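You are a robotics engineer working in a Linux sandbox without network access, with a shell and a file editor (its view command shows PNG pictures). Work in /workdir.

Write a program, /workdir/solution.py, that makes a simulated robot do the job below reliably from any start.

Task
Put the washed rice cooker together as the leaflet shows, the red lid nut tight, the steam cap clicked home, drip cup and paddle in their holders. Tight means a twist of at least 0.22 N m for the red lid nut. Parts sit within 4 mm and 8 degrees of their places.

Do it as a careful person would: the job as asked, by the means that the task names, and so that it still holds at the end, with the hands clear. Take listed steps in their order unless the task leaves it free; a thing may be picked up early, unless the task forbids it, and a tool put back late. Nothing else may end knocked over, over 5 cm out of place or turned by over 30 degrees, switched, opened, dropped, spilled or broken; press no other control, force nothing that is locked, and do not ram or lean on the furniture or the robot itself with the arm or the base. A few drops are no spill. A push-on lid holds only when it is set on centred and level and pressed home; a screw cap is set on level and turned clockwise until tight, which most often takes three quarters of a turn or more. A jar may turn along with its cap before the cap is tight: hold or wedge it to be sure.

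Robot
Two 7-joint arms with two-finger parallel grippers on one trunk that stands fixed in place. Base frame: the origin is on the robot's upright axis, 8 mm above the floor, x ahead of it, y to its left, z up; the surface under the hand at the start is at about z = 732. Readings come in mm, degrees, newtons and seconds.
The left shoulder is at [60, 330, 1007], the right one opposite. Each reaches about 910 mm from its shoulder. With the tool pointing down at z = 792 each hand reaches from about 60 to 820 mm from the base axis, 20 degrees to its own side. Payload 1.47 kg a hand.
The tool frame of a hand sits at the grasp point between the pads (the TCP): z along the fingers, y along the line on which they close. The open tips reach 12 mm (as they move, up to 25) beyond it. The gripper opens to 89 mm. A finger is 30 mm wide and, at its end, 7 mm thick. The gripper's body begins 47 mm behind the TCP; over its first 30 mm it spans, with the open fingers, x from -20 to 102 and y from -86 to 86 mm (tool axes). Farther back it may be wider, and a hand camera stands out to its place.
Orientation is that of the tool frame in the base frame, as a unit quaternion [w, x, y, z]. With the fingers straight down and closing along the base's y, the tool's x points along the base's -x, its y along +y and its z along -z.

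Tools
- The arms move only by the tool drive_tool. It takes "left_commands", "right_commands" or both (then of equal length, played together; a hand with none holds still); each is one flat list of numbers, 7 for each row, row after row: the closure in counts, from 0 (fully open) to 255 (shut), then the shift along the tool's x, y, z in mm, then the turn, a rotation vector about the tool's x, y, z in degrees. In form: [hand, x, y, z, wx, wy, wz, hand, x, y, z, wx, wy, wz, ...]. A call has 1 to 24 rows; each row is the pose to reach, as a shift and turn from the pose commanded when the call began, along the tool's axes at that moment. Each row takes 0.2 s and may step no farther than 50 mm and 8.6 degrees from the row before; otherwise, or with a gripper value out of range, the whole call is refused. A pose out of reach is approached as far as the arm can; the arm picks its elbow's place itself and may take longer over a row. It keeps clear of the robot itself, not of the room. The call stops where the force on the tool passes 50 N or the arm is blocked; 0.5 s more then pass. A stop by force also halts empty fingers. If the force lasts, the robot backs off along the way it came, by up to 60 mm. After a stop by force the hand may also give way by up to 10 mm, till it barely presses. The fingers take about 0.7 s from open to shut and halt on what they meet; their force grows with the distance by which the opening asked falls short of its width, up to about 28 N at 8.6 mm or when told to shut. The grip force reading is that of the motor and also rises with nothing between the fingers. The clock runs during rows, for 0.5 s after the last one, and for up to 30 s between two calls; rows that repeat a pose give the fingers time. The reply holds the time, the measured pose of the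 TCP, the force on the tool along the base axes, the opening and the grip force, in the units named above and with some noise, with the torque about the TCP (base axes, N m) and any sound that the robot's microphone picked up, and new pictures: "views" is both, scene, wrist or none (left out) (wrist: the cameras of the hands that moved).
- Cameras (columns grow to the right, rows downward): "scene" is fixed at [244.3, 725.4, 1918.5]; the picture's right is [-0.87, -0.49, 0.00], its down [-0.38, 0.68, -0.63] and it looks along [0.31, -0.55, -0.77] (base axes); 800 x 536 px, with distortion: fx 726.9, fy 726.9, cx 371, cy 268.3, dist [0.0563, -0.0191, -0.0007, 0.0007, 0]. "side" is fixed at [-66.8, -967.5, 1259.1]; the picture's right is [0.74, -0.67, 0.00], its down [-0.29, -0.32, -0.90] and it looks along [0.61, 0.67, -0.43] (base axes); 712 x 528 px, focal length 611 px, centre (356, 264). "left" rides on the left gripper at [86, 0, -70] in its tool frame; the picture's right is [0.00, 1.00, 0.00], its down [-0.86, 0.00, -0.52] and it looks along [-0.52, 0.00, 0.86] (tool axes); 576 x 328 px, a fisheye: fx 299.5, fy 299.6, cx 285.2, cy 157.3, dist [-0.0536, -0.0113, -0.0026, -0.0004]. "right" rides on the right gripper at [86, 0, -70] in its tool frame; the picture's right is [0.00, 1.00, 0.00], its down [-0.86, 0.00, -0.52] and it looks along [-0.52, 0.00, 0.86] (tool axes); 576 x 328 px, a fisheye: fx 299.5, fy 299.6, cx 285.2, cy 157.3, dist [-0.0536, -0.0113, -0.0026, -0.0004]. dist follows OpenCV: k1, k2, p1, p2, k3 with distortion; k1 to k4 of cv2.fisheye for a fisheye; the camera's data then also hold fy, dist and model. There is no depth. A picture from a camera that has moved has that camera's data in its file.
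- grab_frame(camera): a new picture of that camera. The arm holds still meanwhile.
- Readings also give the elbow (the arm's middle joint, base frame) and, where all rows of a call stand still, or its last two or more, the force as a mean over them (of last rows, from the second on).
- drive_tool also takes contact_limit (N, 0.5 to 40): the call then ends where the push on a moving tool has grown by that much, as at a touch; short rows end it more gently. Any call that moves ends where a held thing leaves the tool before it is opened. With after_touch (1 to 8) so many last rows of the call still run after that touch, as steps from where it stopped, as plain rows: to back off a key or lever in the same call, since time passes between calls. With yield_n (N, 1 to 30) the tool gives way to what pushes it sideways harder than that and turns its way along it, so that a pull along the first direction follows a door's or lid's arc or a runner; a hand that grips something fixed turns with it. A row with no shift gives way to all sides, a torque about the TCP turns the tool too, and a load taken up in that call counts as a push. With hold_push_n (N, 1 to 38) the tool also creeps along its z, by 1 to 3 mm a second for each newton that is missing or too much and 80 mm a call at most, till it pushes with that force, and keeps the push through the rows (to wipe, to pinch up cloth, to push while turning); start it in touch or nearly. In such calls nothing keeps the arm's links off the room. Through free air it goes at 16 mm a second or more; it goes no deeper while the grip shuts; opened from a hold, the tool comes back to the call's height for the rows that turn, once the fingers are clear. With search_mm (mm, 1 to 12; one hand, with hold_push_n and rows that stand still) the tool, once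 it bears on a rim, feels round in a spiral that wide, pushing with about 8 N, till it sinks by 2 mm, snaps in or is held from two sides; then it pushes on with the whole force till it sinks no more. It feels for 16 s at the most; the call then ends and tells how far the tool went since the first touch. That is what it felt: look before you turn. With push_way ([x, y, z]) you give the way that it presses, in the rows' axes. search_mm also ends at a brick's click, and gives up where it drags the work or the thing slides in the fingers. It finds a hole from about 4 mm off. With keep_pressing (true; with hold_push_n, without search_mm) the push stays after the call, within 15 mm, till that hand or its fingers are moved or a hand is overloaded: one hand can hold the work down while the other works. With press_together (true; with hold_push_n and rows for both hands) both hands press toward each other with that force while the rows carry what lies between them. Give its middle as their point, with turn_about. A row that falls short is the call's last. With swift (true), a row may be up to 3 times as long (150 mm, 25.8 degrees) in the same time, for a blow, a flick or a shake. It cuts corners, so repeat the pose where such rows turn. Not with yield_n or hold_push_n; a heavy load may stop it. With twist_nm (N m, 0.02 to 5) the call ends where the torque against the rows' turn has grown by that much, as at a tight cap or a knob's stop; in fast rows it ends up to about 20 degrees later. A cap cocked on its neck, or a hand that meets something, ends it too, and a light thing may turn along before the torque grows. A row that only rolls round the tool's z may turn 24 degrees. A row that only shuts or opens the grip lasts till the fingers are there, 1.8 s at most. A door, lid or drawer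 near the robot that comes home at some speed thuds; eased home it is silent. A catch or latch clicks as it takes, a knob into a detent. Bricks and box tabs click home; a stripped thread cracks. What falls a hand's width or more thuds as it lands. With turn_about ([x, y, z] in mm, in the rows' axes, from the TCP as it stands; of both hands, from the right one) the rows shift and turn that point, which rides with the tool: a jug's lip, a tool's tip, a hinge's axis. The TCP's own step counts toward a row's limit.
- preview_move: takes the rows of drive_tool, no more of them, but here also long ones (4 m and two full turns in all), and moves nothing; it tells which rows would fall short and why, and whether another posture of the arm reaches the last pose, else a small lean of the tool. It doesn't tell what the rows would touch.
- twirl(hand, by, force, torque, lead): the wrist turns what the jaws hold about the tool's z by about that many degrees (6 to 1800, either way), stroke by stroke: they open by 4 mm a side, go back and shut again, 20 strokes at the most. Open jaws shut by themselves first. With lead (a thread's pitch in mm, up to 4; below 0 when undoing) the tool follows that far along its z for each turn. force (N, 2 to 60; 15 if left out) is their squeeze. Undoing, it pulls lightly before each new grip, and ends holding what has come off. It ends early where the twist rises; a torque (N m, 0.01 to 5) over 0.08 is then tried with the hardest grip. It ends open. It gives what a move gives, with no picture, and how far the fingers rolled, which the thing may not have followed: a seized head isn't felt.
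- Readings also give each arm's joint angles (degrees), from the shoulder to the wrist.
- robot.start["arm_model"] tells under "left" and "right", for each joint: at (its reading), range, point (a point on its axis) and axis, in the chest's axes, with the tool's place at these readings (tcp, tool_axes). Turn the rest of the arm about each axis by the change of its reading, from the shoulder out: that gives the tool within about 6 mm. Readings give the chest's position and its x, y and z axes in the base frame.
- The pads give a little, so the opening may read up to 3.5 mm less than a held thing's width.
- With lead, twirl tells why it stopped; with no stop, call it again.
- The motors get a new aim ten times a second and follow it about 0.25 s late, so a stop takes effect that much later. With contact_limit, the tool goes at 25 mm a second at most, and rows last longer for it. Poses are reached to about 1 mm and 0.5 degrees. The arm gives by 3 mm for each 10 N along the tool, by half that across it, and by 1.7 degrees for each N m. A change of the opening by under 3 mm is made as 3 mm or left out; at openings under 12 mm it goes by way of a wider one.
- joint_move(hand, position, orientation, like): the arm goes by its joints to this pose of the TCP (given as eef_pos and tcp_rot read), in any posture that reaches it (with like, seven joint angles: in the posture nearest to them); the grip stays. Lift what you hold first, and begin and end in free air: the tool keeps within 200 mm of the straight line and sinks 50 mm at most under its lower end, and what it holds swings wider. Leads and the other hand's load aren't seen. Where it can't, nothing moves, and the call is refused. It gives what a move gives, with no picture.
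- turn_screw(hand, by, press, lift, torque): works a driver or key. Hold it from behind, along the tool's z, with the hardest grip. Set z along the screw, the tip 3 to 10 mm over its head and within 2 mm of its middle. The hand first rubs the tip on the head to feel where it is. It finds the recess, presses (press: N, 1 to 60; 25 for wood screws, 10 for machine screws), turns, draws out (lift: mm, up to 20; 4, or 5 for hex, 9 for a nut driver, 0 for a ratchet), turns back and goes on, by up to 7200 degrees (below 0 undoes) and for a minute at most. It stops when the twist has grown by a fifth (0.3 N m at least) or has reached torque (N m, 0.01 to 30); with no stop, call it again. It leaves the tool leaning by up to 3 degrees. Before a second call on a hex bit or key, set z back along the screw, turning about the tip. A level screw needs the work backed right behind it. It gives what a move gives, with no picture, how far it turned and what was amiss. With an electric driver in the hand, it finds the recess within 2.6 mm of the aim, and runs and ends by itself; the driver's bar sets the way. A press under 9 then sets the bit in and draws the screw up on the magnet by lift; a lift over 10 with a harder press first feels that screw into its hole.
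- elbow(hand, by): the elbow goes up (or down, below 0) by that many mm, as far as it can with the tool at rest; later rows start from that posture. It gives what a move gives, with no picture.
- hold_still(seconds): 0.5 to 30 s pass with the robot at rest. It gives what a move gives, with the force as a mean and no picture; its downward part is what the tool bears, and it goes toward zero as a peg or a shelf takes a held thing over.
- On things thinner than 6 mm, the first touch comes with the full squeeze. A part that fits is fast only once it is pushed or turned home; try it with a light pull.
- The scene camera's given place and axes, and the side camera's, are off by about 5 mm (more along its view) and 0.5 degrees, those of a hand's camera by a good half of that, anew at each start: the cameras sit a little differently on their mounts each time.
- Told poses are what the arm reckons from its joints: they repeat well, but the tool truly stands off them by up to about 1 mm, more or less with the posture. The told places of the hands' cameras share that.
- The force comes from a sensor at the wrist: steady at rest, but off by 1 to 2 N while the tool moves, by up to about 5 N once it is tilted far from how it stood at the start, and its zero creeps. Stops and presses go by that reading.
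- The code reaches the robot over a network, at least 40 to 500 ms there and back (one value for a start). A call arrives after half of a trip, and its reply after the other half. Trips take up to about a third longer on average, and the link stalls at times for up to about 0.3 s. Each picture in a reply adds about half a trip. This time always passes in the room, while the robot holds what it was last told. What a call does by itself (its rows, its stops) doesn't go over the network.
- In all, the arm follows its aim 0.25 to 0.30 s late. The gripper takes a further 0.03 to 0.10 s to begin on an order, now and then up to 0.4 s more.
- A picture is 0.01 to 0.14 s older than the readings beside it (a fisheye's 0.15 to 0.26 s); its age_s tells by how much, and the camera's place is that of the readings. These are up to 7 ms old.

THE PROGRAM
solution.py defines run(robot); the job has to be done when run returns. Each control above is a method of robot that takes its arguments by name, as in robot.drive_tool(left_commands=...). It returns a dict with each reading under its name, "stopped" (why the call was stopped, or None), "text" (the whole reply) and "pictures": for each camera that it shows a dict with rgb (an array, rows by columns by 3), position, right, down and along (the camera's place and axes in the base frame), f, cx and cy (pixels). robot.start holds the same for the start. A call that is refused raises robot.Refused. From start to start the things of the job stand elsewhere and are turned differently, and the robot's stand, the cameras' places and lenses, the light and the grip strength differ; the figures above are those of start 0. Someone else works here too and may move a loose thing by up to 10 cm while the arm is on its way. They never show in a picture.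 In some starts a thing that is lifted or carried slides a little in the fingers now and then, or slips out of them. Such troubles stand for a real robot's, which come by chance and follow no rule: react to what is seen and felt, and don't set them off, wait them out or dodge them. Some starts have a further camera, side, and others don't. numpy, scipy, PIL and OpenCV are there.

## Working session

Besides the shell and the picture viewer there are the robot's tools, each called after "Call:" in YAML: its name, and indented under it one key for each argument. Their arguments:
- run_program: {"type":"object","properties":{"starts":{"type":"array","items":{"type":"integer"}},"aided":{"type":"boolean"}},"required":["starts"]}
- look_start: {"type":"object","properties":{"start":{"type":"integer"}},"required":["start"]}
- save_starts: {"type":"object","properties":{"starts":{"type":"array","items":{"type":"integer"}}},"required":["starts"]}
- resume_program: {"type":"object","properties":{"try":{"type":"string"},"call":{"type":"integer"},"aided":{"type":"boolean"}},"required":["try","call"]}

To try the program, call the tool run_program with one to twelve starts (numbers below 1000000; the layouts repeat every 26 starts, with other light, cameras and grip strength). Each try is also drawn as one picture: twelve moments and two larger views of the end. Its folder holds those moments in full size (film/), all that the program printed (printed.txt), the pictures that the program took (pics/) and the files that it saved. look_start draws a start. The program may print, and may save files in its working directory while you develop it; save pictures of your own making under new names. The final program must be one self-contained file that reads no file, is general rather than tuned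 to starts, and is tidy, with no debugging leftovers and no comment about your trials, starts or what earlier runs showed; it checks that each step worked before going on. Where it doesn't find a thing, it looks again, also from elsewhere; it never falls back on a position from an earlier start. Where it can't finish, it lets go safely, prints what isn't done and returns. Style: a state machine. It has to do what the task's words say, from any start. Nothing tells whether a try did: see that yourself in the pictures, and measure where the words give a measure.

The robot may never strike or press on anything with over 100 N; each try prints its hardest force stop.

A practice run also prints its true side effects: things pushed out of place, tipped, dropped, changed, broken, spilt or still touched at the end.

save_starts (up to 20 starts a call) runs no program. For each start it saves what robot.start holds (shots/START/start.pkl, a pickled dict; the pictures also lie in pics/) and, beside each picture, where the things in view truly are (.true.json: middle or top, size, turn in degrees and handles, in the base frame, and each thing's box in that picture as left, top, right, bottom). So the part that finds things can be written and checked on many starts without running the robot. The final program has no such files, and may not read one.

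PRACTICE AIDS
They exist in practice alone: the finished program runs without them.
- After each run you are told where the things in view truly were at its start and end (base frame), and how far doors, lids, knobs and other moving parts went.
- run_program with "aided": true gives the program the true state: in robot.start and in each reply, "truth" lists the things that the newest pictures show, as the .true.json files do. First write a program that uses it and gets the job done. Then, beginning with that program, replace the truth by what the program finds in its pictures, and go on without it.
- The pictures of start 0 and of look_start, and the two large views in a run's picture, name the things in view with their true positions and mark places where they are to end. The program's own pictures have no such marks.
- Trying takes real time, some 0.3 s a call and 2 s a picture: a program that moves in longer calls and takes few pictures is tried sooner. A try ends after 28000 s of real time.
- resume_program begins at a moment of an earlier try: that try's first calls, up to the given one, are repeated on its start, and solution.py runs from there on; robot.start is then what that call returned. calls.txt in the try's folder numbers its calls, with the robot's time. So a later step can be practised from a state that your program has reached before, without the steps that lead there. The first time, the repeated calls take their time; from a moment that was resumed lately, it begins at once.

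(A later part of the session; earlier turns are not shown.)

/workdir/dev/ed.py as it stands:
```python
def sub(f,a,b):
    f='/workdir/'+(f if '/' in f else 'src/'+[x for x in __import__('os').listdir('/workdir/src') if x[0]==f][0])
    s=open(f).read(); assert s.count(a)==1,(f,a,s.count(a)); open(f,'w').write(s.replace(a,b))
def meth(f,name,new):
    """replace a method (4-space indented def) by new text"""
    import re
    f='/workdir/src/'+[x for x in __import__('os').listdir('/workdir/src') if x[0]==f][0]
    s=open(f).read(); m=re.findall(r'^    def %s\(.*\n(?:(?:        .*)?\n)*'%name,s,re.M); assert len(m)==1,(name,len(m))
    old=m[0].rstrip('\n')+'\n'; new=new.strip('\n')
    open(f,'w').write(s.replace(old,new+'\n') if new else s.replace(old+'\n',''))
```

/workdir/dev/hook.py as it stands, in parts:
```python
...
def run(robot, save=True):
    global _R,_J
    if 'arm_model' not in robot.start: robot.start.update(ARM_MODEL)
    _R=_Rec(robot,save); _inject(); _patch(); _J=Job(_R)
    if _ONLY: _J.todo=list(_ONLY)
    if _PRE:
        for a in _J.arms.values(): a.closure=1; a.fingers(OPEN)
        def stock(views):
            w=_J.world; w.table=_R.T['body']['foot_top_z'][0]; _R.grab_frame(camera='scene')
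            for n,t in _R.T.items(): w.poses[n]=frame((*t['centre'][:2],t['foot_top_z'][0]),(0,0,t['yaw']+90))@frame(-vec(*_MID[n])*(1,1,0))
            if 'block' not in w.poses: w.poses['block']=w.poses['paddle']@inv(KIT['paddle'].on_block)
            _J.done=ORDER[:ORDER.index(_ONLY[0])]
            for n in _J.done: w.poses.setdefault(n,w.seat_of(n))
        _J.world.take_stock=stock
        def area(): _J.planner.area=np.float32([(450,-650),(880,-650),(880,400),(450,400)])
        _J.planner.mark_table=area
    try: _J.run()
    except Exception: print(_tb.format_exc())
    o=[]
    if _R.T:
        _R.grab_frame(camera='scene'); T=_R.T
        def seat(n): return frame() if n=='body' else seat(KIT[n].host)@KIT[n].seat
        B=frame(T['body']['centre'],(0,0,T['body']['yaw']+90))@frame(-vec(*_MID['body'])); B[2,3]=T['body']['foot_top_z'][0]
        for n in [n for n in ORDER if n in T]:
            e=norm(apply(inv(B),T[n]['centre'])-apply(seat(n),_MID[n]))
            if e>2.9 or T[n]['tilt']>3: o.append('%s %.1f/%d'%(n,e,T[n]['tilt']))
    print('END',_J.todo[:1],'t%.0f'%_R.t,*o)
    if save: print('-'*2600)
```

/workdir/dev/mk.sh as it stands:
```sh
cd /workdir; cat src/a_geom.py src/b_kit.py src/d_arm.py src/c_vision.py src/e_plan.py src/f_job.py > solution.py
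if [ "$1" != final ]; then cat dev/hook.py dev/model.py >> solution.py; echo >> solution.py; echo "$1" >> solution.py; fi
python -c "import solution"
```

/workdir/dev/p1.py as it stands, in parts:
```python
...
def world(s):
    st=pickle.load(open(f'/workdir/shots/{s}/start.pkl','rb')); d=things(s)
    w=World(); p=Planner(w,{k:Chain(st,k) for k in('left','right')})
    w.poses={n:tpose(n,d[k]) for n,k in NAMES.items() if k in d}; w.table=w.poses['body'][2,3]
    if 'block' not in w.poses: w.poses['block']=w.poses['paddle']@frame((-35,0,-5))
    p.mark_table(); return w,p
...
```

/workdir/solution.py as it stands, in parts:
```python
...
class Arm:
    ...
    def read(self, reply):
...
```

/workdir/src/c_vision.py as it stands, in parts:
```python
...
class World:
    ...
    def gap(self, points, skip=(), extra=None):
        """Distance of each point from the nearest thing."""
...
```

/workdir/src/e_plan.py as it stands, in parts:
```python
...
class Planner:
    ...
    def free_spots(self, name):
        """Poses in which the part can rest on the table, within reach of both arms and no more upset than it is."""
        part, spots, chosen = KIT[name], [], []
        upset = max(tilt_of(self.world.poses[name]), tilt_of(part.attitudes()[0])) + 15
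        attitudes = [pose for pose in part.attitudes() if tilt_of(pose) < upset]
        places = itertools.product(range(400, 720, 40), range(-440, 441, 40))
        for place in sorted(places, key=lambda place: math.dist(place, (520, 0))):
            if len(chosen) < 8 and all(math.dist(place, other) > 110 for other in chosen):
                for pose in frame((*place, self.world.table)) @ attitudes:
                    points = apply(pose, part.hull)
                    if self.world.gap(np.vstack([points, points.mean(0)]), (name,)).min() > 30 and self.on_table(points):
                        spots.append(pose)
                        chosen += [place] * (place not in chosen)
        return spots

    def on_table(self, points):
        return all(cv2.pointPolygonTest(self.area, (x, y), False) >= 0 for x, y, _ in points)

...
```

```bash
cd /workdir; cat src/c_vision.py | head -c 29500
```

```text
# ---------------------------------------------------------------- seeing

TABLE_ABOUT = 732
SURE = .52
FLAT_TOPS = ('block', 'lid')
ON_TABLE = (3, 3, .7, 0, 0, 3)
IN_PLACE = (1.5, 1.5, .7, 0, 0, 1)
IN_HAND = (2, .5, 2, 1.5, 3, 1.5)
LEANING = (1.5, 1.5, .7, 0, 3, 1)
SLID = (3, .5, 4, 3, 3, 1.5)
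SEARCHED = (9, 9, 1, 0, 0, 9)
PROPPED = (9, 9, 12, 9, 9, 9)


class View:
    """A picture from a hand's fisheye camera, with maps of its edges and colours."""

    def __init__(self, picture, hand, opening, mount):
        told = frame(picture['position'], turn_of(np.transpose([picture[k] for k in ('right', 'down', 'along')])))
        self.pose, self.hand = told @ mount, hand
        self.focal, self.centre = vec(picture['f'], picture['fy']), vec(picture['cx'], picture['cy'])
        self.bend = np.r_[picture['dist'][::-1], 1]
        rgb = picture['rgb'].astype(np.float32)
        self.light = cv2.GaussianBlur((rgb / 255) ** 2.2, (0, 0), .6)
        self.log = np.log(cv2.GaussianBlur(rgb, (0, 0), .9) + 12)
        gx, gy = (cv2.Sobel(self.log, cv2.CV_32F, *way, scale=1 / 8) for way in ((1, 0), (0, 1)))
        xx, yy, xy = (gx * gx).mean(2), (gy * gy).mean(2), (gx * gy).mean(2)
        self.grain = cv2.GaussianBlur(np.dstack([xx - yy, 2 * xy]) / (xx + yy + .035 ** 2)[..., None], (0, 0), .8)
        rows, columns = np.indices(rgb.shape[:2])
        self.clear = (np.hypot(columns - self.centre[0], rows - self.centre[1]) < .98 * self.focal[0]).astype(np.uint8)
        self.clear[:3] = self.clear[-14:] = self.clear[:, :3] = self.clear[:, -3:] = 0
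        for box in finger_boxes(opening) if opening is not None else ():
            self.blot(self.clear, apply(hand, box.outline()))
        warmth = cv2.blur(self.log @ WARMER, (5, 5))
        self.bare = np.clip(1.9 - warmth + np.percentile(warmth[self.clear > 0], 25), .25, 1)

    def project(self, points):
        local = (points - self.pose[:3, 3]) @ self.pose[:3, :3]
        r = np.hypot(local[..., 0], local[..., 1]) + 1e-9
        angle = np.minimum(np.arctan2(r, local[..., 2]), 1.35)
        return local[..., :2] * (angle * np.polyval(self.bend, angle ** 2) / r)[..., None] * self.focal + self.centre

    def blot(self, mask, points, value=0):
        cv2.fillConvexPoly(mask, cv2.convexHull(self.project(points).round().astype(np.int32)), value)

    def overlooks(self, places, steepness=.68):
        """Whether the camera looks down on each place steeply enough."""
        return unit(self.pose[:3, 3] - places)[..., 2] > steepness

    def faces(self, place):
        return unit(place - self.pose[:3, 3]) @ self.pose[:3, 2] > .35

    def shows(self, place):
        return self.overlooks(place, .45) and self.lookup(self.clear, self.project(place))

    def lookup(self, image, pixels):
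        index = np.clip(pixels + .5, 0, vec(*image.shape[1::-1]) - 1).astype(np.int32)
        return image[index[..., 1], index[..., 0]]

    def trace(self, poses, edges):
        """Pixels and normals in the picture of edges placed at each of the poses."""
        turn = poses[:, :3, :3].transpose(0, 2, 1)
        points = edges[:, :3] @ turn + poses[:, None, :3, 3]
        pixels = self.project(points)
        return pixels, unit(self.project(points + .2 * edges[:, 3:] @ turn) - pixels)[..., ::-1] * (-1, 1)

    def snap(self, pixels, normals, reach):
        """How far along each normal the nearest strong edge lies; nan where there is none."""
        steps = np.arange(-reach - 1, reach + 1.1, .5)
        line = pixels[:, None] + normals[:, None] * steps[:, None]
        along = normals[:, None, ::-1] * (-1, 1)
        profile = sum(cv2.remap(self.light, (line + k * along).astype(np.float32), None, cv2.INTER_CUBIC)
                      for k in (-1.2, 0, 1.2)).clip(0) / 3
        slope = norm(profile[:, 2:] - profile[:, :-2])
        shade = np.log(profile ** (1 / 2.2) + .08)
        contrast = norm(shade[:, 4:] - shade[:, :-4])
        before, here, after = slope[:, :-2], slope[:, 1:-1], slope[:, 2:]
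        free = self.lookup(self.clear, line) > 0
        peak = (here >= before) & (here > after) & (contrast > .07) & free[:, 4:] & free[:, :-4]
        merit = peak * np.sqrt(contrast) * np.exp(-.8 * (steps[2:-2] / reach) ** 2)
        offset = steps[2:-2] + .25 * (before - after) / np.minimum(before - 2 * here + after, -1e-9)
        best = np.arange(len(pixels)), merit.argmax(1)
        return np.where(peak[best], offset[best], np.nan)


class Patch:
    """A view's pixels round a centre, and how far each of them has the colours of a part."""

    def __init__(self, view, part, centre):
        width = 2 * part.radius + 26
        size = int(min(width / .7, 220))
        self.view, self.part = view, part
        self.zoom = size * norm(centre - view.pose[:3, 3]) / (view.focal[0] * width)
        self.offset = size / 2 - self.zoom * view.project(centre)
        mask, log = (cv2.warpAffine(image, np.c_[self.zoom * np.eye(2), self.offset], (size, size))
                     for image in (view.clear, view.log))
        self.mask = mask > 0
        self.ends = np.cumsum([len(solid.outline()) for solid in part.solids])[:-1]
        self.colours = []
        for blob in part.blobs if self.mask.any() else ():
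            values = log[self.mask] @ blob.colour
            ground, peak = np.percentile(values, (35, 96))
            self.colours.append(np.clip((values - ground) / max(peak - ground, 1.1) * 4 - 1.8, 0, 1))

    def overlap(self, pose):
        """How many pixels lie both in the part's silhouette and its colours, and how many in either or are hidden."""
        corners = self.view.project(apply(pose, self.part.hull)) * self.zoom + self.offset
        outlines = [cv2.convexHull(points) for points in np.split(corners.round().astype(np.int32), self.ends)]
        counts = np.zeros(2)
        for blob, colour in zip(self.part.blobs, self.colours):
            shape = np.zeros(self.mask.shape, np.uint8)
            for outline in outlines[blob.first:]:
                cv2.fillConvexPoly(shape, outline, 1)
            seen = shape[self.mask]
            counts += colour @ seen * vec(1, -1) + (0, colour.sum() + .6 * seen.sum() + .4 * shape.sum())
        return counts


def resemblance(patches, pose):
    both, either = sum(patch.overlap(pose) for patch in patches)
    return both / (either + 1)


def climb(patches, pose, steps):
    """Shifts and turns a part by the steps (6 sizes, base axes) for as long as its silhouettes fit better."""
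    best, steps = resemblance(patches, pose), np.diag(steps)[np.flatnonzero(steps)]
    for _ in range(6):
        before = best
        for step in np.r_[steps, -steps]:
            trial = varied(pose, [step], patches[0].part.level(pose))[0]
            pose, best = best_fit([(pose, best), (trial, resemblance(patches, trial))])
        if best == before:
            break
    return pose, best


def agreement(views, edges, poses):
    """For each pose, how well the edges (one array for each view) lie on edges of the pictures."""
    total, seen = np.zeros(len(poses)), np.zeros(len(poses))
    for view, lines in zip(views, edges):
        pixels, normals = view.trace(poses, lines)
        grain, clear = view.lookup(view.grain, pixels), view.lookup(view.clear, pixels)
        x, y = normals[..., 0], normals[..., 1]
        total += (clear * (grain[..., 0] * (x * x - y * y) + grain[..., 1] * 2 * x * y)).sum(1)
        seen += clear.sum(1)
    return total / np.maximum(seen, .6 * max(map(len, edges)) + 1)


def varied(pose, changes, pivot=frame()):
    """The pose shifted and turned by each row (x, y, z, turn about x, y, z) of changes, in its frame pivot."""
    changes = np.array(changes, float)
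    steps = np.tile(np.eye(4), (len(changes), 1, 1))
    steps[:, :3, :3], steps[:, :3, 3] = rotation(changes[:, 3:]), changes[:, :3]
    return pose @ pivot @ steps @ inv(pivot)


def grid(*spans):
    """All combinations of values; each span is (limit, step), or 0 for a value that stays 0."""
    return list(itertools.product(*(np.arange(-span[0], span[0] + 1e-6, span[1]) if span else [0] for span in spans)))


def sweep(views, edges, pose, changes, pivot=frame()):
    poses = varied(pose, changes, pivot)
    scores = [agreement(views, edges, some) for some in np.array_split(poses, 1 + len(poses) // 2000)]
    return poses[np.concatenate(scores).argmax()]


def fit(views, edges, guess, spread, prior=None, pivot=frame(), reaches=(4, 3, 2, 2)):
    """Refines a pose on the pictures' edges, with spread (6 sigmas) round prior. Gives it and its share of hits."""
    pose, prior = guess, guess if prior is None else prior
    stiffness = 1 / np.square(np.maximum(spread, 1e-3))
    for reach in reaches:
        probes = varied(pose, np.r_[np.zeros((1, 6)), .01 * np.eye(6)], pivot)
        slopes, offsets = [], []
        for view, lines in zip(views, edges):
            pixels, normals = view.trace(probes, lines)
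            clear = view.lookup(view.clear, pixels[0]) > 0
            if clear.any():
                slopes.append(((pixels[1:] - pixels[0]) * normals[0]).sum(2).T[clear] / .01)
                offsets.append(view.snap(pixels[0, clear], normals[0, clear], reach))
        if not offsets:
            return guess, 0
        slopes, offsets = np.vstack(slopes), np.nan_to_num(np.concatenate(offsets), nan=1e3)
        away, step = inv(prior @ pivot) @ pose @ pivot, np.zeros(6)
        for scale in np.geomspace(reach, reach / 2.2, 6):
            weights = 1 / (1 + ((offsets - slopes @ step) / scale) ** 2) ** 2
            step = np.linalg.solve(slopes.T @ (slopes * weights[:, None]) + np.diag(stiffness),
                                   slopes.T @ (weights * offsets) - stiffness * np.r_[away[:3, 3], turn_of(away)])
        pose = varied(pose, [step], pivot)[0]
    return pose, (abs(offsets - slopes @ step) < 1).sum() / max(len(offsets), .35 * max(map(len, edges)), 10)


def best_fit(fits):
    return max(fits, key=lambda found: found[1])


def camera_mount(pictures):
    """How the camera really sits against its told place, from (picture, hand pose) pairs with open fingers."""
    views = [View(picture, hand, None, frame()) for picture, hand in pictures]
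    for view in views:
        view.pose = inv(view.hand) @ view.pose
    edges = [np.vstack([line.edges() for line in OPEN_FINGERS])] * len(views)
    guesses = varied(frame(), grid((9, .75), (9, .75), (6, 2), 0, 0, 0))
    seen, share = best_fit(fit(views, edges, guess, (5, 5, 5, .3, .3, .3), frame(), frame(CAMERA_AT))
                           for guess in guesses[np.argsort(-agreement(views, edges, guesses))[:4]])
    return inv(views[0].pose) @ inv(seen) @ views[0].pose, share


class World:
    """Where the table and the things are believed to be."""

    def __init__(self):
        self.table = TABLE_ABOUT
        self.poses = {}

    def gap(self, points, skip=(), extra=None):
        """Distance of each point from the nearest thing."""
        gap = np.full(points.shape[:-1], 150.0)
        for name, pose in {**self.poses, **(extra or {})}.items():
            near = norm(points - pose[:3, 3]) < 260
            if name not in skip and near.any():
                local = apply(inv(pose), points[near])
                gap[near] = np.min([gap[near]] + [solid.distance(local) for solid in KIT[name].solids], 0)
        return gap

    def edges(self, name, pose, views):
        """For each view, those of the thing's marks that nothing hides."""
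        return [self.visible(name, pose, view.pose[:3, 3]) for view in views]

    def shown(self, name, pose, views):
        """For each view, those of the thing's marks that are in its picture."""
        return [lines[view.lookup(view.clear, view.project(apply(pose, lines[:, :3]))) > 0]
                for view, lines in zip(views, self.edges(name, pose, views))]

    def certainty(self, name, views, pose, share):
        """How sure a fit is: its hits count as far as the pictures' edges also run the way of the marks."""
        return math.sqrt(1.2 * share * max(agreement(views, self.shown(name, pose, views), pose[None])[0], 0))

    def visible(self, name, pose, eye):
        marks = [*KIT[name].marks, *KIT[name].underside * (tilt_of(pose) > 30)]
        lines = np.vstack([mark.edges(apply(inv(pose), eye)) for mark in marks])
        return lines[self.in_sight(apply(pose, lines[:, :3]), eye, extra={name: pose})]

    def in_sight(self, points, eye, skip=(), extra=None):
        rays = points[..., None, :] + unit(eye - points)[..., None, :] * np.linspace(2.5, 5, 50).cumsum()[:, None]
        return self.gap(rays, skip, extra).min(-1) > -.3

    def track(self, name, views, prior, spread, pivot=frame()):
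        """Fits a thing that is expected near prior; a fit farther off wins only where it is clearly better."""
        edges = self.edges(name, prior, views)
        near, share = fit(views, edges, prior, spread, prior, pivot)
        loosest = np.argsort(spread[:3])[1:]
        guess = sweep(views, edges, prior, grid(*(i in loosest and (3 * spread[i], .7) for i in range(6))), pivot)
        far, better = fit(views, self.edges(name, guess, views), guess, spread, prior, pivot)
        return (far, better) if better > share + .08 else (near, share)

    def hunt(self, name, views, guesses, spread, pivot, reach):
        """The best fit of a thing that may be up to reach pixels off any of the guesses."""
        reaches = np.geomspace(reach, 2, 5).round()
        rough = [(*fit(views, self.edges(name, guess, views), guess, spread, guess, pivot, reaches), guess)
                 for guess in guesses]
        return best_fit(fit(views, self.edges(name, pose, views), pose, spread, guess, pivot)
                        for pose, _, guess in sorted(rough, key=lambda found: -found[1])[:6])

    def follow(self, name, riders, views):
        """Finds a thing in the views again if it was shoved aside, and moves its riders along with it."""
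        old = self.poses[name]
        views = [view for view in views if view.shows(KIT[name].centre(old))]
        if len(views) > 1 and self.track(name, views, old, ON_TABLE)[1] < .45:
            edges = [lines[::1 + len(lines) // 50] for lines in self.edges(name, old, views[:1])]
            guess = sweep(views[:1], edges, old, grid((105, 3), (105, 3), 0, 0, 0, (44, 4)))
            pose, share = self.hunt(name, views, varied(guess, grid(0, 0, 0, 0, 0, (40, 8))), SEARCHED, frame(), 8)
            if share > .6:
                self.move([name, *riders], pose @ inv(old))

    def move(self, names, change):
        self.poses.update({name: change @ self.poses[name] for name in names})

    def let_fall(self, name):
        """Takes a lost part to be over whatever is under its last place, as high as it could stick up."""
        part, place = KIT[name], self.poses[name][:2, 3]
        for height in range(250, 0, -10):
            self.poses[name] = frame((*place, self.table + height)) @ part.attitudes()[0]
            if self.leeway(apply(self.poses[name], part.hull), name).min() < part.radius / 2:
                break

    def places(self, around=(680, -70), reach=(350, 750), height=0):
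        return vec(*around[:2], self.table + height) + grid((reach[0], 7), (reach[1], 7), 0)

    def uncovered(self, view, name, plain=(), margin=0):
        """The view without the pixels that show known things, but for this one and the flat tops of the plain ones."""
        mask, rest = np.ones_like(view.clear), copy.copy(view)
        for other in KIT:
            if other != name and other in self.poses and view.faces(self.poses[other][:3, 3]):
                for i, solid in enumerate(KIT[other].solids):
                    view.blot(mask, apply(self.poses[other], solid.outline()), int(other in plain and i < 2))
        rest.clear = view.clear * cv2.erode(mask, np.ones((2 * margin + 1,) * 2))
        return rest

    def likeness(self, name, views, centres, on_table):
        """For each centre, how well the colours round it suit the thing."""
        total, seen = np.zeros(len(centres)), np.zeros(len(centres))
        spokes, blobs = Ring(1, 0).edges()[:, :3], KIT[name].blobs
        for view in views:
            near = view.overlooks(centres, .68 if on_table else .45)
            for blob in blobs:
                inner, outer = (view.project(centres[near, None] + r * spokes) for r in (blob.inner, blob.outer))
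                clear, image = view.lookup(view.clear, inner) * view.lookup(view.clear, outer), view.log @ blob.colour
                excess = np.clip(view.lookup(image, inner) - view.lookup(image, outer), -.5 * on_table, 1)
                total[near] += (clear * excess * (view.lookup(view.bare, outer) if on_table else 1)).sum(1)
                seen[near] += clear.sum(1)
        return total / np.maximum(seen, (10 if on_table else 20) * len(blobs))

    def candidates(self, name, views, centres, on_table):
        """The few centres, clear of the other things, at which the colours suit the thing best."""
        blob = KIT[name].blobs[0]
        scores, found = self.likeness(name, views, centres, on_table), []
        ring = .8 * blob.inner * Ring(1, 0).edges()[:, :3]
        for _ in range(40):
            centre, score = centres[scores.argmax()], scores.max()
            if score < .27 or len(found) == 5:
                break
            scores[norm(centres - centre) < 25] = 0
            low = vec(*centre[:2], min(centre[2], self.table + 20)) if on_table else centre
            if self.gap(low + ring, (name,)).min() > 0:
                found.append((centre, score))
        return found

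    def find(self, name, views, places, leeway=1):
        """The pose in which the thing stands upright at one of the places, and how sure that is."""
        part, fits = KIT[name], [(None, 0)]
        middle, spread = frame(part.middle * UP), (9, 9, leeway, 0, 0, 9)
        circular = isinstance(part.marks[0], Ring)
        outline = part.marks[0].edges() if circular else World().visible(name, frame(), 1e4 * UP)
        span = (min(.6 * (part.blobs[0].outer - part.blobs[0].inner), 27.5), 2.5)
        changes = grid(span, span, leeway > 4 and (leeway, 4), 0, 0, not circular and (180, 6))
        bare = [self.uncovered(view, name) for view in views]
        for centre, score in self.candidates(name, bare, places + part.middle * UP, True):
            if math.sqrt(score) < best_fit(fits)[1]:
                break
            near = [view for view in views if view.overlooks(centre)]
            pose = sweep(near, [outline] * len(near), frame(centre) @ inv(middle), changes)
            pose, _ = fit(near, [outline] * len(near), pose, spread)
            guesses = [self.aligned(name, near, pose)] if circular else [pose, pose @ spin(90)]
            pose, share = self.hunt(name, near, guesses, spread, middle, 4)
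            fits.append((pose, share * math.sqrt(score)))
        return best_fit(fits)

    def aligned(self, name, views, pose):
        """A thing with a round outline at pose, turned about its axis so that its other marks fit as well."""
        part = KIT[name]
        if part.turns == ROUND or not isinstance(part.marks[0], Ring):
            return pose
        marks = np.vstack([mark.edges(1e4 * UP) for mark in part.marks[1:]])
        return sweep(views, [marks] * len(views), pose, grid(0, 0, 0, 0, 0, (180, 1)))

    def find_fallen(self, name, views, around, reach):
        """The pose of a part that lies near around in any way, and how sure that is."""
        part = KIT[name]
        step = 7 + part.blobs[0].inner / 20
        centres = vec(*around[:2], self.table + 108) + grid((reach, step), (reach, step), (102, step))
        centres = centres[self.leeway(centres, name) < part.radius]
        if part.rests:
            return self.find_tumbled(name, views, centres)
        fits = [self.find(name, views, self.places(around, (reach, reach)))]
        if fits[0][1] < .7:
            pose, merit = self.find_propped(name, views, centres, step)
            fits.append((pose, merit - .1))
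        return best_fit(fits)

    def leeway(self, points, name):
        """Distance of each point from the table or the nearest thing but this one."""
        return np.minimum(self.gap(points, (name,)), points[..., 2] - self.table)

    def find_tumbled(self, name, views, centres):
        """The pose of a small part near one of the centres, by its silhouettes and edges, and how sure that is."""
        part, fits = KIT[name], [(None, 0)]
        views = [self.uncovered(view, name, FLAT_TOPS, 3) for view in views]
        for centre, _ in self.candidates(name, views, centres, False):
            near = [view for view in views if view.shows(centre) and self.in_sight(centre, view.pose[:3, 3], (name,))]
            patches = [Patch(view, part, centre) for view in near]
            rough = [climb(patches, shifted(pose, centre - part.centre(pose)), (3, 3, 3, 0, 0, 0))
                     for pose in part.attitudes() * (len(near) > 1)]
            for pose, _ in sorted(rough, key=lambda found: -found[1])[:10]:
                for steps, doubt in (((1.5, 1.5, 1.5, 0, 0, 6), 0), ((1.5, 1.5, 1.5, 6, 6, 6), .07)):
                    pose, _ = climb(patches, pose, steps)
                    edges = self.edges(name, pose, near)
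                    pose, _ = fit(near, edges, pose, 2 * vec(*steps), pivot=part.level(pose), reaches=(5, 4, 3, 2, 2))
                    merit = math.sqrt(resemblance(patches, pose) * max(agreement(near, edges, pose[None])[0], 0) * 1.6)
                    hover = abs(self.leeway(apply(pose, part.hull), name).min())
                    fits.append((pose, merit - doubt - np.clip(.015 * (hover - 2), 0, .15)))
        return best_fit(fits)

    def fills(self, name, views, pose):
        """Whether a part's silhouettes at pose have its colours."""
        part = KIT[name]
        return resemblance([Patch(self.uncovered(view, name, FLAT_TOPS, 3), part, part.centre(pose))
                            for view in views], pose) > .42

    def opens_up(self, view, pose):
        """Whether the top of the cup at pose is its mouth, which has a bright rim."""
        rim = rectangle(24, 10, 47.5).edges()[:, None]
        across = rim[..., :3] + np.cross(rim[..., 3:], UP) * np.r_[-5, -4, -1.5:2:.5][:, None]
        shade = view.lookup(view.log, view.project(apply(pose, across))).mean(2)
        return np.median(shade[:, 2:].max(1) - shade[:, :2].max(1)) > .02

    def find_propped(self, name, views, centres, step):
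        """The pose of a large round part that lies tilted on or against other things, and how sure that is."""
        part, fits = KIT[name], [(None, 0)]
        middle, span = frame(part.middle * UP), (1.6 * step, .4 * step)
        attitudes = [spin(turn) @ tipped(tilt, part.middle, 0) for tilt in (-35, -10, 22) for turn in range(0, 360, 24)]
        for centre, score in self.candidates(name, views, centres, False)[:3]:
            near, guesses = [view for view in views if view.overlooks(centre, .45)], []
            edges = [part.marks[0].edges()] * len(near)
            for pose in frame(centre) @ attitudes:
                pose = sweep(near, edges, pose, grid(span, span, span, 0, 0, 0))
                guesses.append(fit(near, edges, pose, PROPPED, pivot=middle, reaches=(8, 5, 3, 2)))
            guesses.sort(key=lambda found: -found[1])
            pose, share = self.hunt(name, near, [self.aligned(name, near, pose) for pose, _ in guesses[:8]],
                                    PROPPED, middle, 4)
            fits.append((pose, share * min(1, math.sqrt(2 * score))))
        return best_fit(fits)

    def find_block(self, views):
        """The block hardly stands out from the table, so it is found from the red pin in it."""
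        home = KIT['pin'].on_block
        pin, _ = self.find('pin', views, self.places(height=home[2, 3]))
        if pin is None:
            return None, 0
        near = [view for view in views if view.overlooks(pin[:3, 3])]
        outline = [KIT['block'].marks[0].edges()] * len(near)
        pose = sweep(near, outline, pin @ inv(home), grid((2, 2), (2, 2), 0, 0, 0, (180, 2)), home)
        return fit(near, outline, pose, (9, 9, 1, 0, 0, 9))

    def set_block(self, pose, names):
        self.poses['block'] = pose
        self.poses.update({name: pose @ KIT[name].on_block for name in names})

    def take_stock(self, views):
        """Looks for the things that are not known yet; the first of them also gives the table's height."""
        for name in SEARCH_ORDER:
            if name not in self.poses:
                pose, merit = self.find_block(views) if name == 'block' else \
                    self.find(name, views, self.places(), leeway=3 if self.poses else 24)
                if merit > SURE:
                    self.poses[name] = pose
                    self.table = np.median([self.poses[known][2, 3] for known in SEARCH_ORDER if known in self.poses])
                    if name == 'block':
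                        self.set_block(pose, ON_BLOCK)
        for name in self.poses.keys() & SEARCH_ORDER:
            self.poses[name][2, 3] = self.table

    def seat_of(self, name):
        """Where the part belongs. Parts with play in their host are drawn towards the body's axis."""
        part, body = KIT[name], self.poses['body']
        seat = self.poses[part.host] @ part.seat
        if part.host in ('pot', 'gasket'):
            seat[:2, 3] = (seat[:2, 3] + body[:2, 3]) / 2
        if part.points_at:
            return frame(seat[:3, 3], (0, 0, bearing(apply(body, part.points_at) - seat[:3, 3])))
        return seat

    def nearest_seat(self, name):
        """Of the ways in which the part fits its seat, the one that takes the least turning."""
        part, pose, seat = KIT[name], self.poses[name], self.seat_of(name)
        if part.turns == ROUND:
            return frame(seat[:3, 3], (0, 0, bearing(pose[:3, 0])))
        return min((seat @ spin(turn) for turn in part.turns), key=lambda turned: norm(turn_of(inv(pose) @ turned)))

    def centred(self, name):
        """The middle of the play that a seated part has."""
        pose = self.poses[name]
        if KIT[name].host == 'body':
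            return self.nearest_seat(name)
        return shifted(pose, (self.poses['body'] - pose)[:3, 3] * (1, 1, 0))
```

```bash
cd /workdir; cp -r src src_034; cat src/a_geom.py; bash dev/mk.sh final; awk 'length>120{print FILENAME": "FNR": "length}' src/*; python - <<'E'
import ast,re
s=open('/workdir/solution.py').read(); t=ast.parse(s)
names=set()
for n in ast.walk(t):
    if isinstance(n,(ast.FunctionDef,ast.ClassDef)): names.add(n.name)
    if isinstance(n,ast.Name) and isinstance(n.ctx,ast.Store): names.add(n.id)
    if isinstance(n,ast.arg): names.add(n.arg)
    if isinstance(n,ast.Attribute) and isinstance(n.ctx,ast.Store): names.add(n.attr)
    if isinstance(n,(ast.Import,ast.ImportFrom)):
        for a in n.names: names.add(a.asname or a.name)
print([n for n in names if len(re.findall(r'\b%s\b'%n,s))<2])
for f in ast.walk(t):
    if isinstance(f,ast.FunctionDef):
        st={n.id for n in ast.walk(f) if isinstance(n,ast.Name) and isinstance(n.ctx,ast.Store)}|{a.arg for a in f.args.args}
        ld={n.id for n in ast.walk(f) if isinstance(n,ast.Name) and isinstance(n.ctx,ast.Load)}
        u=st-ld-{'_','self'}
        if u: print(f.name,u)
E
python -m pyflakes solution.py 2>&1 | head
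```

```text
"""Puts the washed rice cooker together, part by part, in the order of its leaflet.

Lengths are in mm, angles in degrees, forces in N. A pose is a 4 x 4 matrix in the base frame.
"""
import copy
import itertools
import math
from dataclasses import dataclass, field

import cv2
import numpy as np
from scipy.spatial.transform import Rotation


# ---------------------------------------------------------------- geometry

def vec(*values):
    return np.array(values, float)


UP = vec(0, 0, 1)


def norm(v):
    return np.linalg.norm(v, axis=-1)


def unit(v):
    return v / (norm(v)[..., None] + 1e-12)


def rotation(turn):
    return Rotation.from_rotvec(turn, degrees=True).as_matrix()


def turn_of(matrix):
    return Rotation.from_matrix(matrix[..., :3, :3]).as_rotvec(degrees=True)


def frame(place=(0, 0, 0), turn=(0, 0, 0)):
    pose = np.eye(4)
    pose[:3, :3], pose[:3, 3] = rotation(turn), place
    return pose


def spin(angle):
    return frame(turn=(0, 0, angle))


def shifted(pose, shift):
    moved = pose.copy()
    moved[..., :3, 3] += shift
    return moved


def apply(pose, points):
    return np.asarray(points, float) @ pose[:3, :3].T + pose[:3, 3]


def bearing(v):
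    return np.degrees(np.arctan2(v[..., 1], v[..., 0]))


def wrap(angle):
    return (angle + 180) % 360 - 180


def tilt_of(pose):
    return math.degrees(math.acos(np.clip(pose[2, 2], -1, 1)))


def tool(heading, lean):
    """Fingers down and tipped by lean towards heading, which is the camera's side."""
    return spin(heading) @ frame(turn=(0, -lean, 0)) @ frame(turn=(180, 0, 0))


inv = np.linalg.inv


class Trouble(Exception):
    """A step did not work out."""


# ---------------------------------------------------------------- shapes
# edges(eye) gives rows of a point and its tangent on the lines that a camera at eye can see.

@dataclass
class Ring:
    """Where one of the rings (radius, z) below it stands out farther in the picture, that one takes its place."""
    radius: float
    z: float
    at: tuple = (0, 0)
    below: tuple = ()

    def edges(self, eye=None):
        a = np.linspace(0, 2 * math.pi, 12 + int(self.radius / 2), endpoint=False)
        out, along = np.c_[np.cos(a), np.sin(a), 0 * a], np.c_[-np.sin(a), np.cos(a), 0 * a]
        points = vec(*self.at, self.z) + self.radius * out
        for radius, z in self.below if eye is not None else ():
            lower = vec(*self.at, z) + radius * out
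            beyond = ((lower - points) * np.cross(along, eye - points)).sum(1) > 0
            points[beyond] = lower[beyond]
        return np.c_[points, along]


@dataclass
class Line:
    corners: list

    def edges(self, eye=None):
        corners, rows = np.array(self.corners, float), []
        for a, b in zip(corners, corners[1:]):
            length = norm(b - a)
            trim = min(3 / length, .25)
            rows += [[*(a + t * (b - a)), *unit(b - a)] for t in np.linspace(trim, 1 - trim, 3 + int(length / 12))]
        return np.array(rows)


@dataclass
class Tube:
    outer: float
    low: float
    high: float
    inner: float = -1e3
    at: tuple = (0, 0)

    def distance(self, p):
        r = np.hypot(p[..., 0] - self.at[0], p[..., 1] - self.at[1])
        return outside(np.maximum(r - self.outer, self.inner - r),
                       np.maximum(p[..., 2] - self.high, self.low - p[..., 2]))

    def outline(self):
        return [row[:3] for z in (self.low, self.high) for row in Ring(self.outer, z, self.at).edges()[::2]]

    def edges(self, eye):
        towards = eye[:2] - self.at
        if norm(towards) < self.outer + .12 * abs(eye[2] - self.high):
            return np.zeros((0, 6))
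        side = math.degrees(math.acos(self.outer / norm(towards)))
        return np.vstack([Line(apply(frame((*self.at, 0), (0, 0, bearing(towards) + angle)),
                                     [(self.outer, 0, self.low), (self.outer, 0, self.high)])).edges()
                          for angle in (side, -side)])


@dataclass
class Box:
    x: tuple
    y: tuple
    z: tuple
    bevel: float = 0
    draft: float = 0
    ways: tuple = (0, 1, 2)

    def distance(self, p):
        return outside(*(np.maximum(p[..., i] - high, low - p[..., i])
                         for i, (low, high) in enumerate((self.x, self.y, self.z))))

    def outline(self):
        return list(itertools.product(*(np.linspace(low, high, 2 + int((high - low) / 45))
                                        for low, high in (self.x, self.y, self.z))))

    def edges(self, eye):
        spans = np.array([self.x, self.y, self.z], float)
        middle, half, axes = spans.mean(1), np.ptp(spans, axis=1) / 2 - self.bevel, np.eye(3)
        rows = [np.zeros((0, 6))]
        for i, a, b in itertools.product(self.ways, (-1, 1), (-1, 1)):
            faces = np.array([a * axes[i - 1], b * axes[i - 2]])
            point = middle + faces.sum(0) * half
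            if np.prod(faces @ (eye - point)) < 0:
                out = unit(np.cross(axes[i], eye - point))
                point += self.bevel * out * np.sign(out @ faces.sum(0))
                ends = np.array([point - axes[i] * half, point + axes[i] * half])
                ends[:, :2] -= np.sign(ends - middle)[:, :2] * self.draft * (self.z[1] - ends[:, 2:])
                rows.append(Line(ends).edges())
        return np.vstack(rows)


def outside(*gaps):
    gaps = np.stack(gaps)
    return np.sqrt((np.maximum(gaps, 0) ** 2).sum(0)) + np.minimum(gaps.max(0), 0)


src/e_plan.py: 135: 121
['__post_init__']
edges {'eye'}
python3.13: No module named pyflakes
```

```bash
cd /workdir; cat > dev/e_.py <<'E'
from ed import *
sub('e', """                    if self.world.gap(np.vstack([points, points.mean(0)]), (name,)).min() > 30 and self.on_table(points):
""", """                    room = self.world.gap(np.vstack([points, points.mean(0)]), (name,)).min()
                    if room > 30 and self.on_table(points):
""")
E
cd dev; python e_.py; cd ..; sed -i "s/if save: print('-'\*2600)/if save: print(' '*2600)/" dev/hook.py; bash dev/mk.sh; df -h /workdir | tail -1; du -sh runs
```

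```text
/dev/vda        252G  8.7G   73G  11% /
4.3G	runs
```

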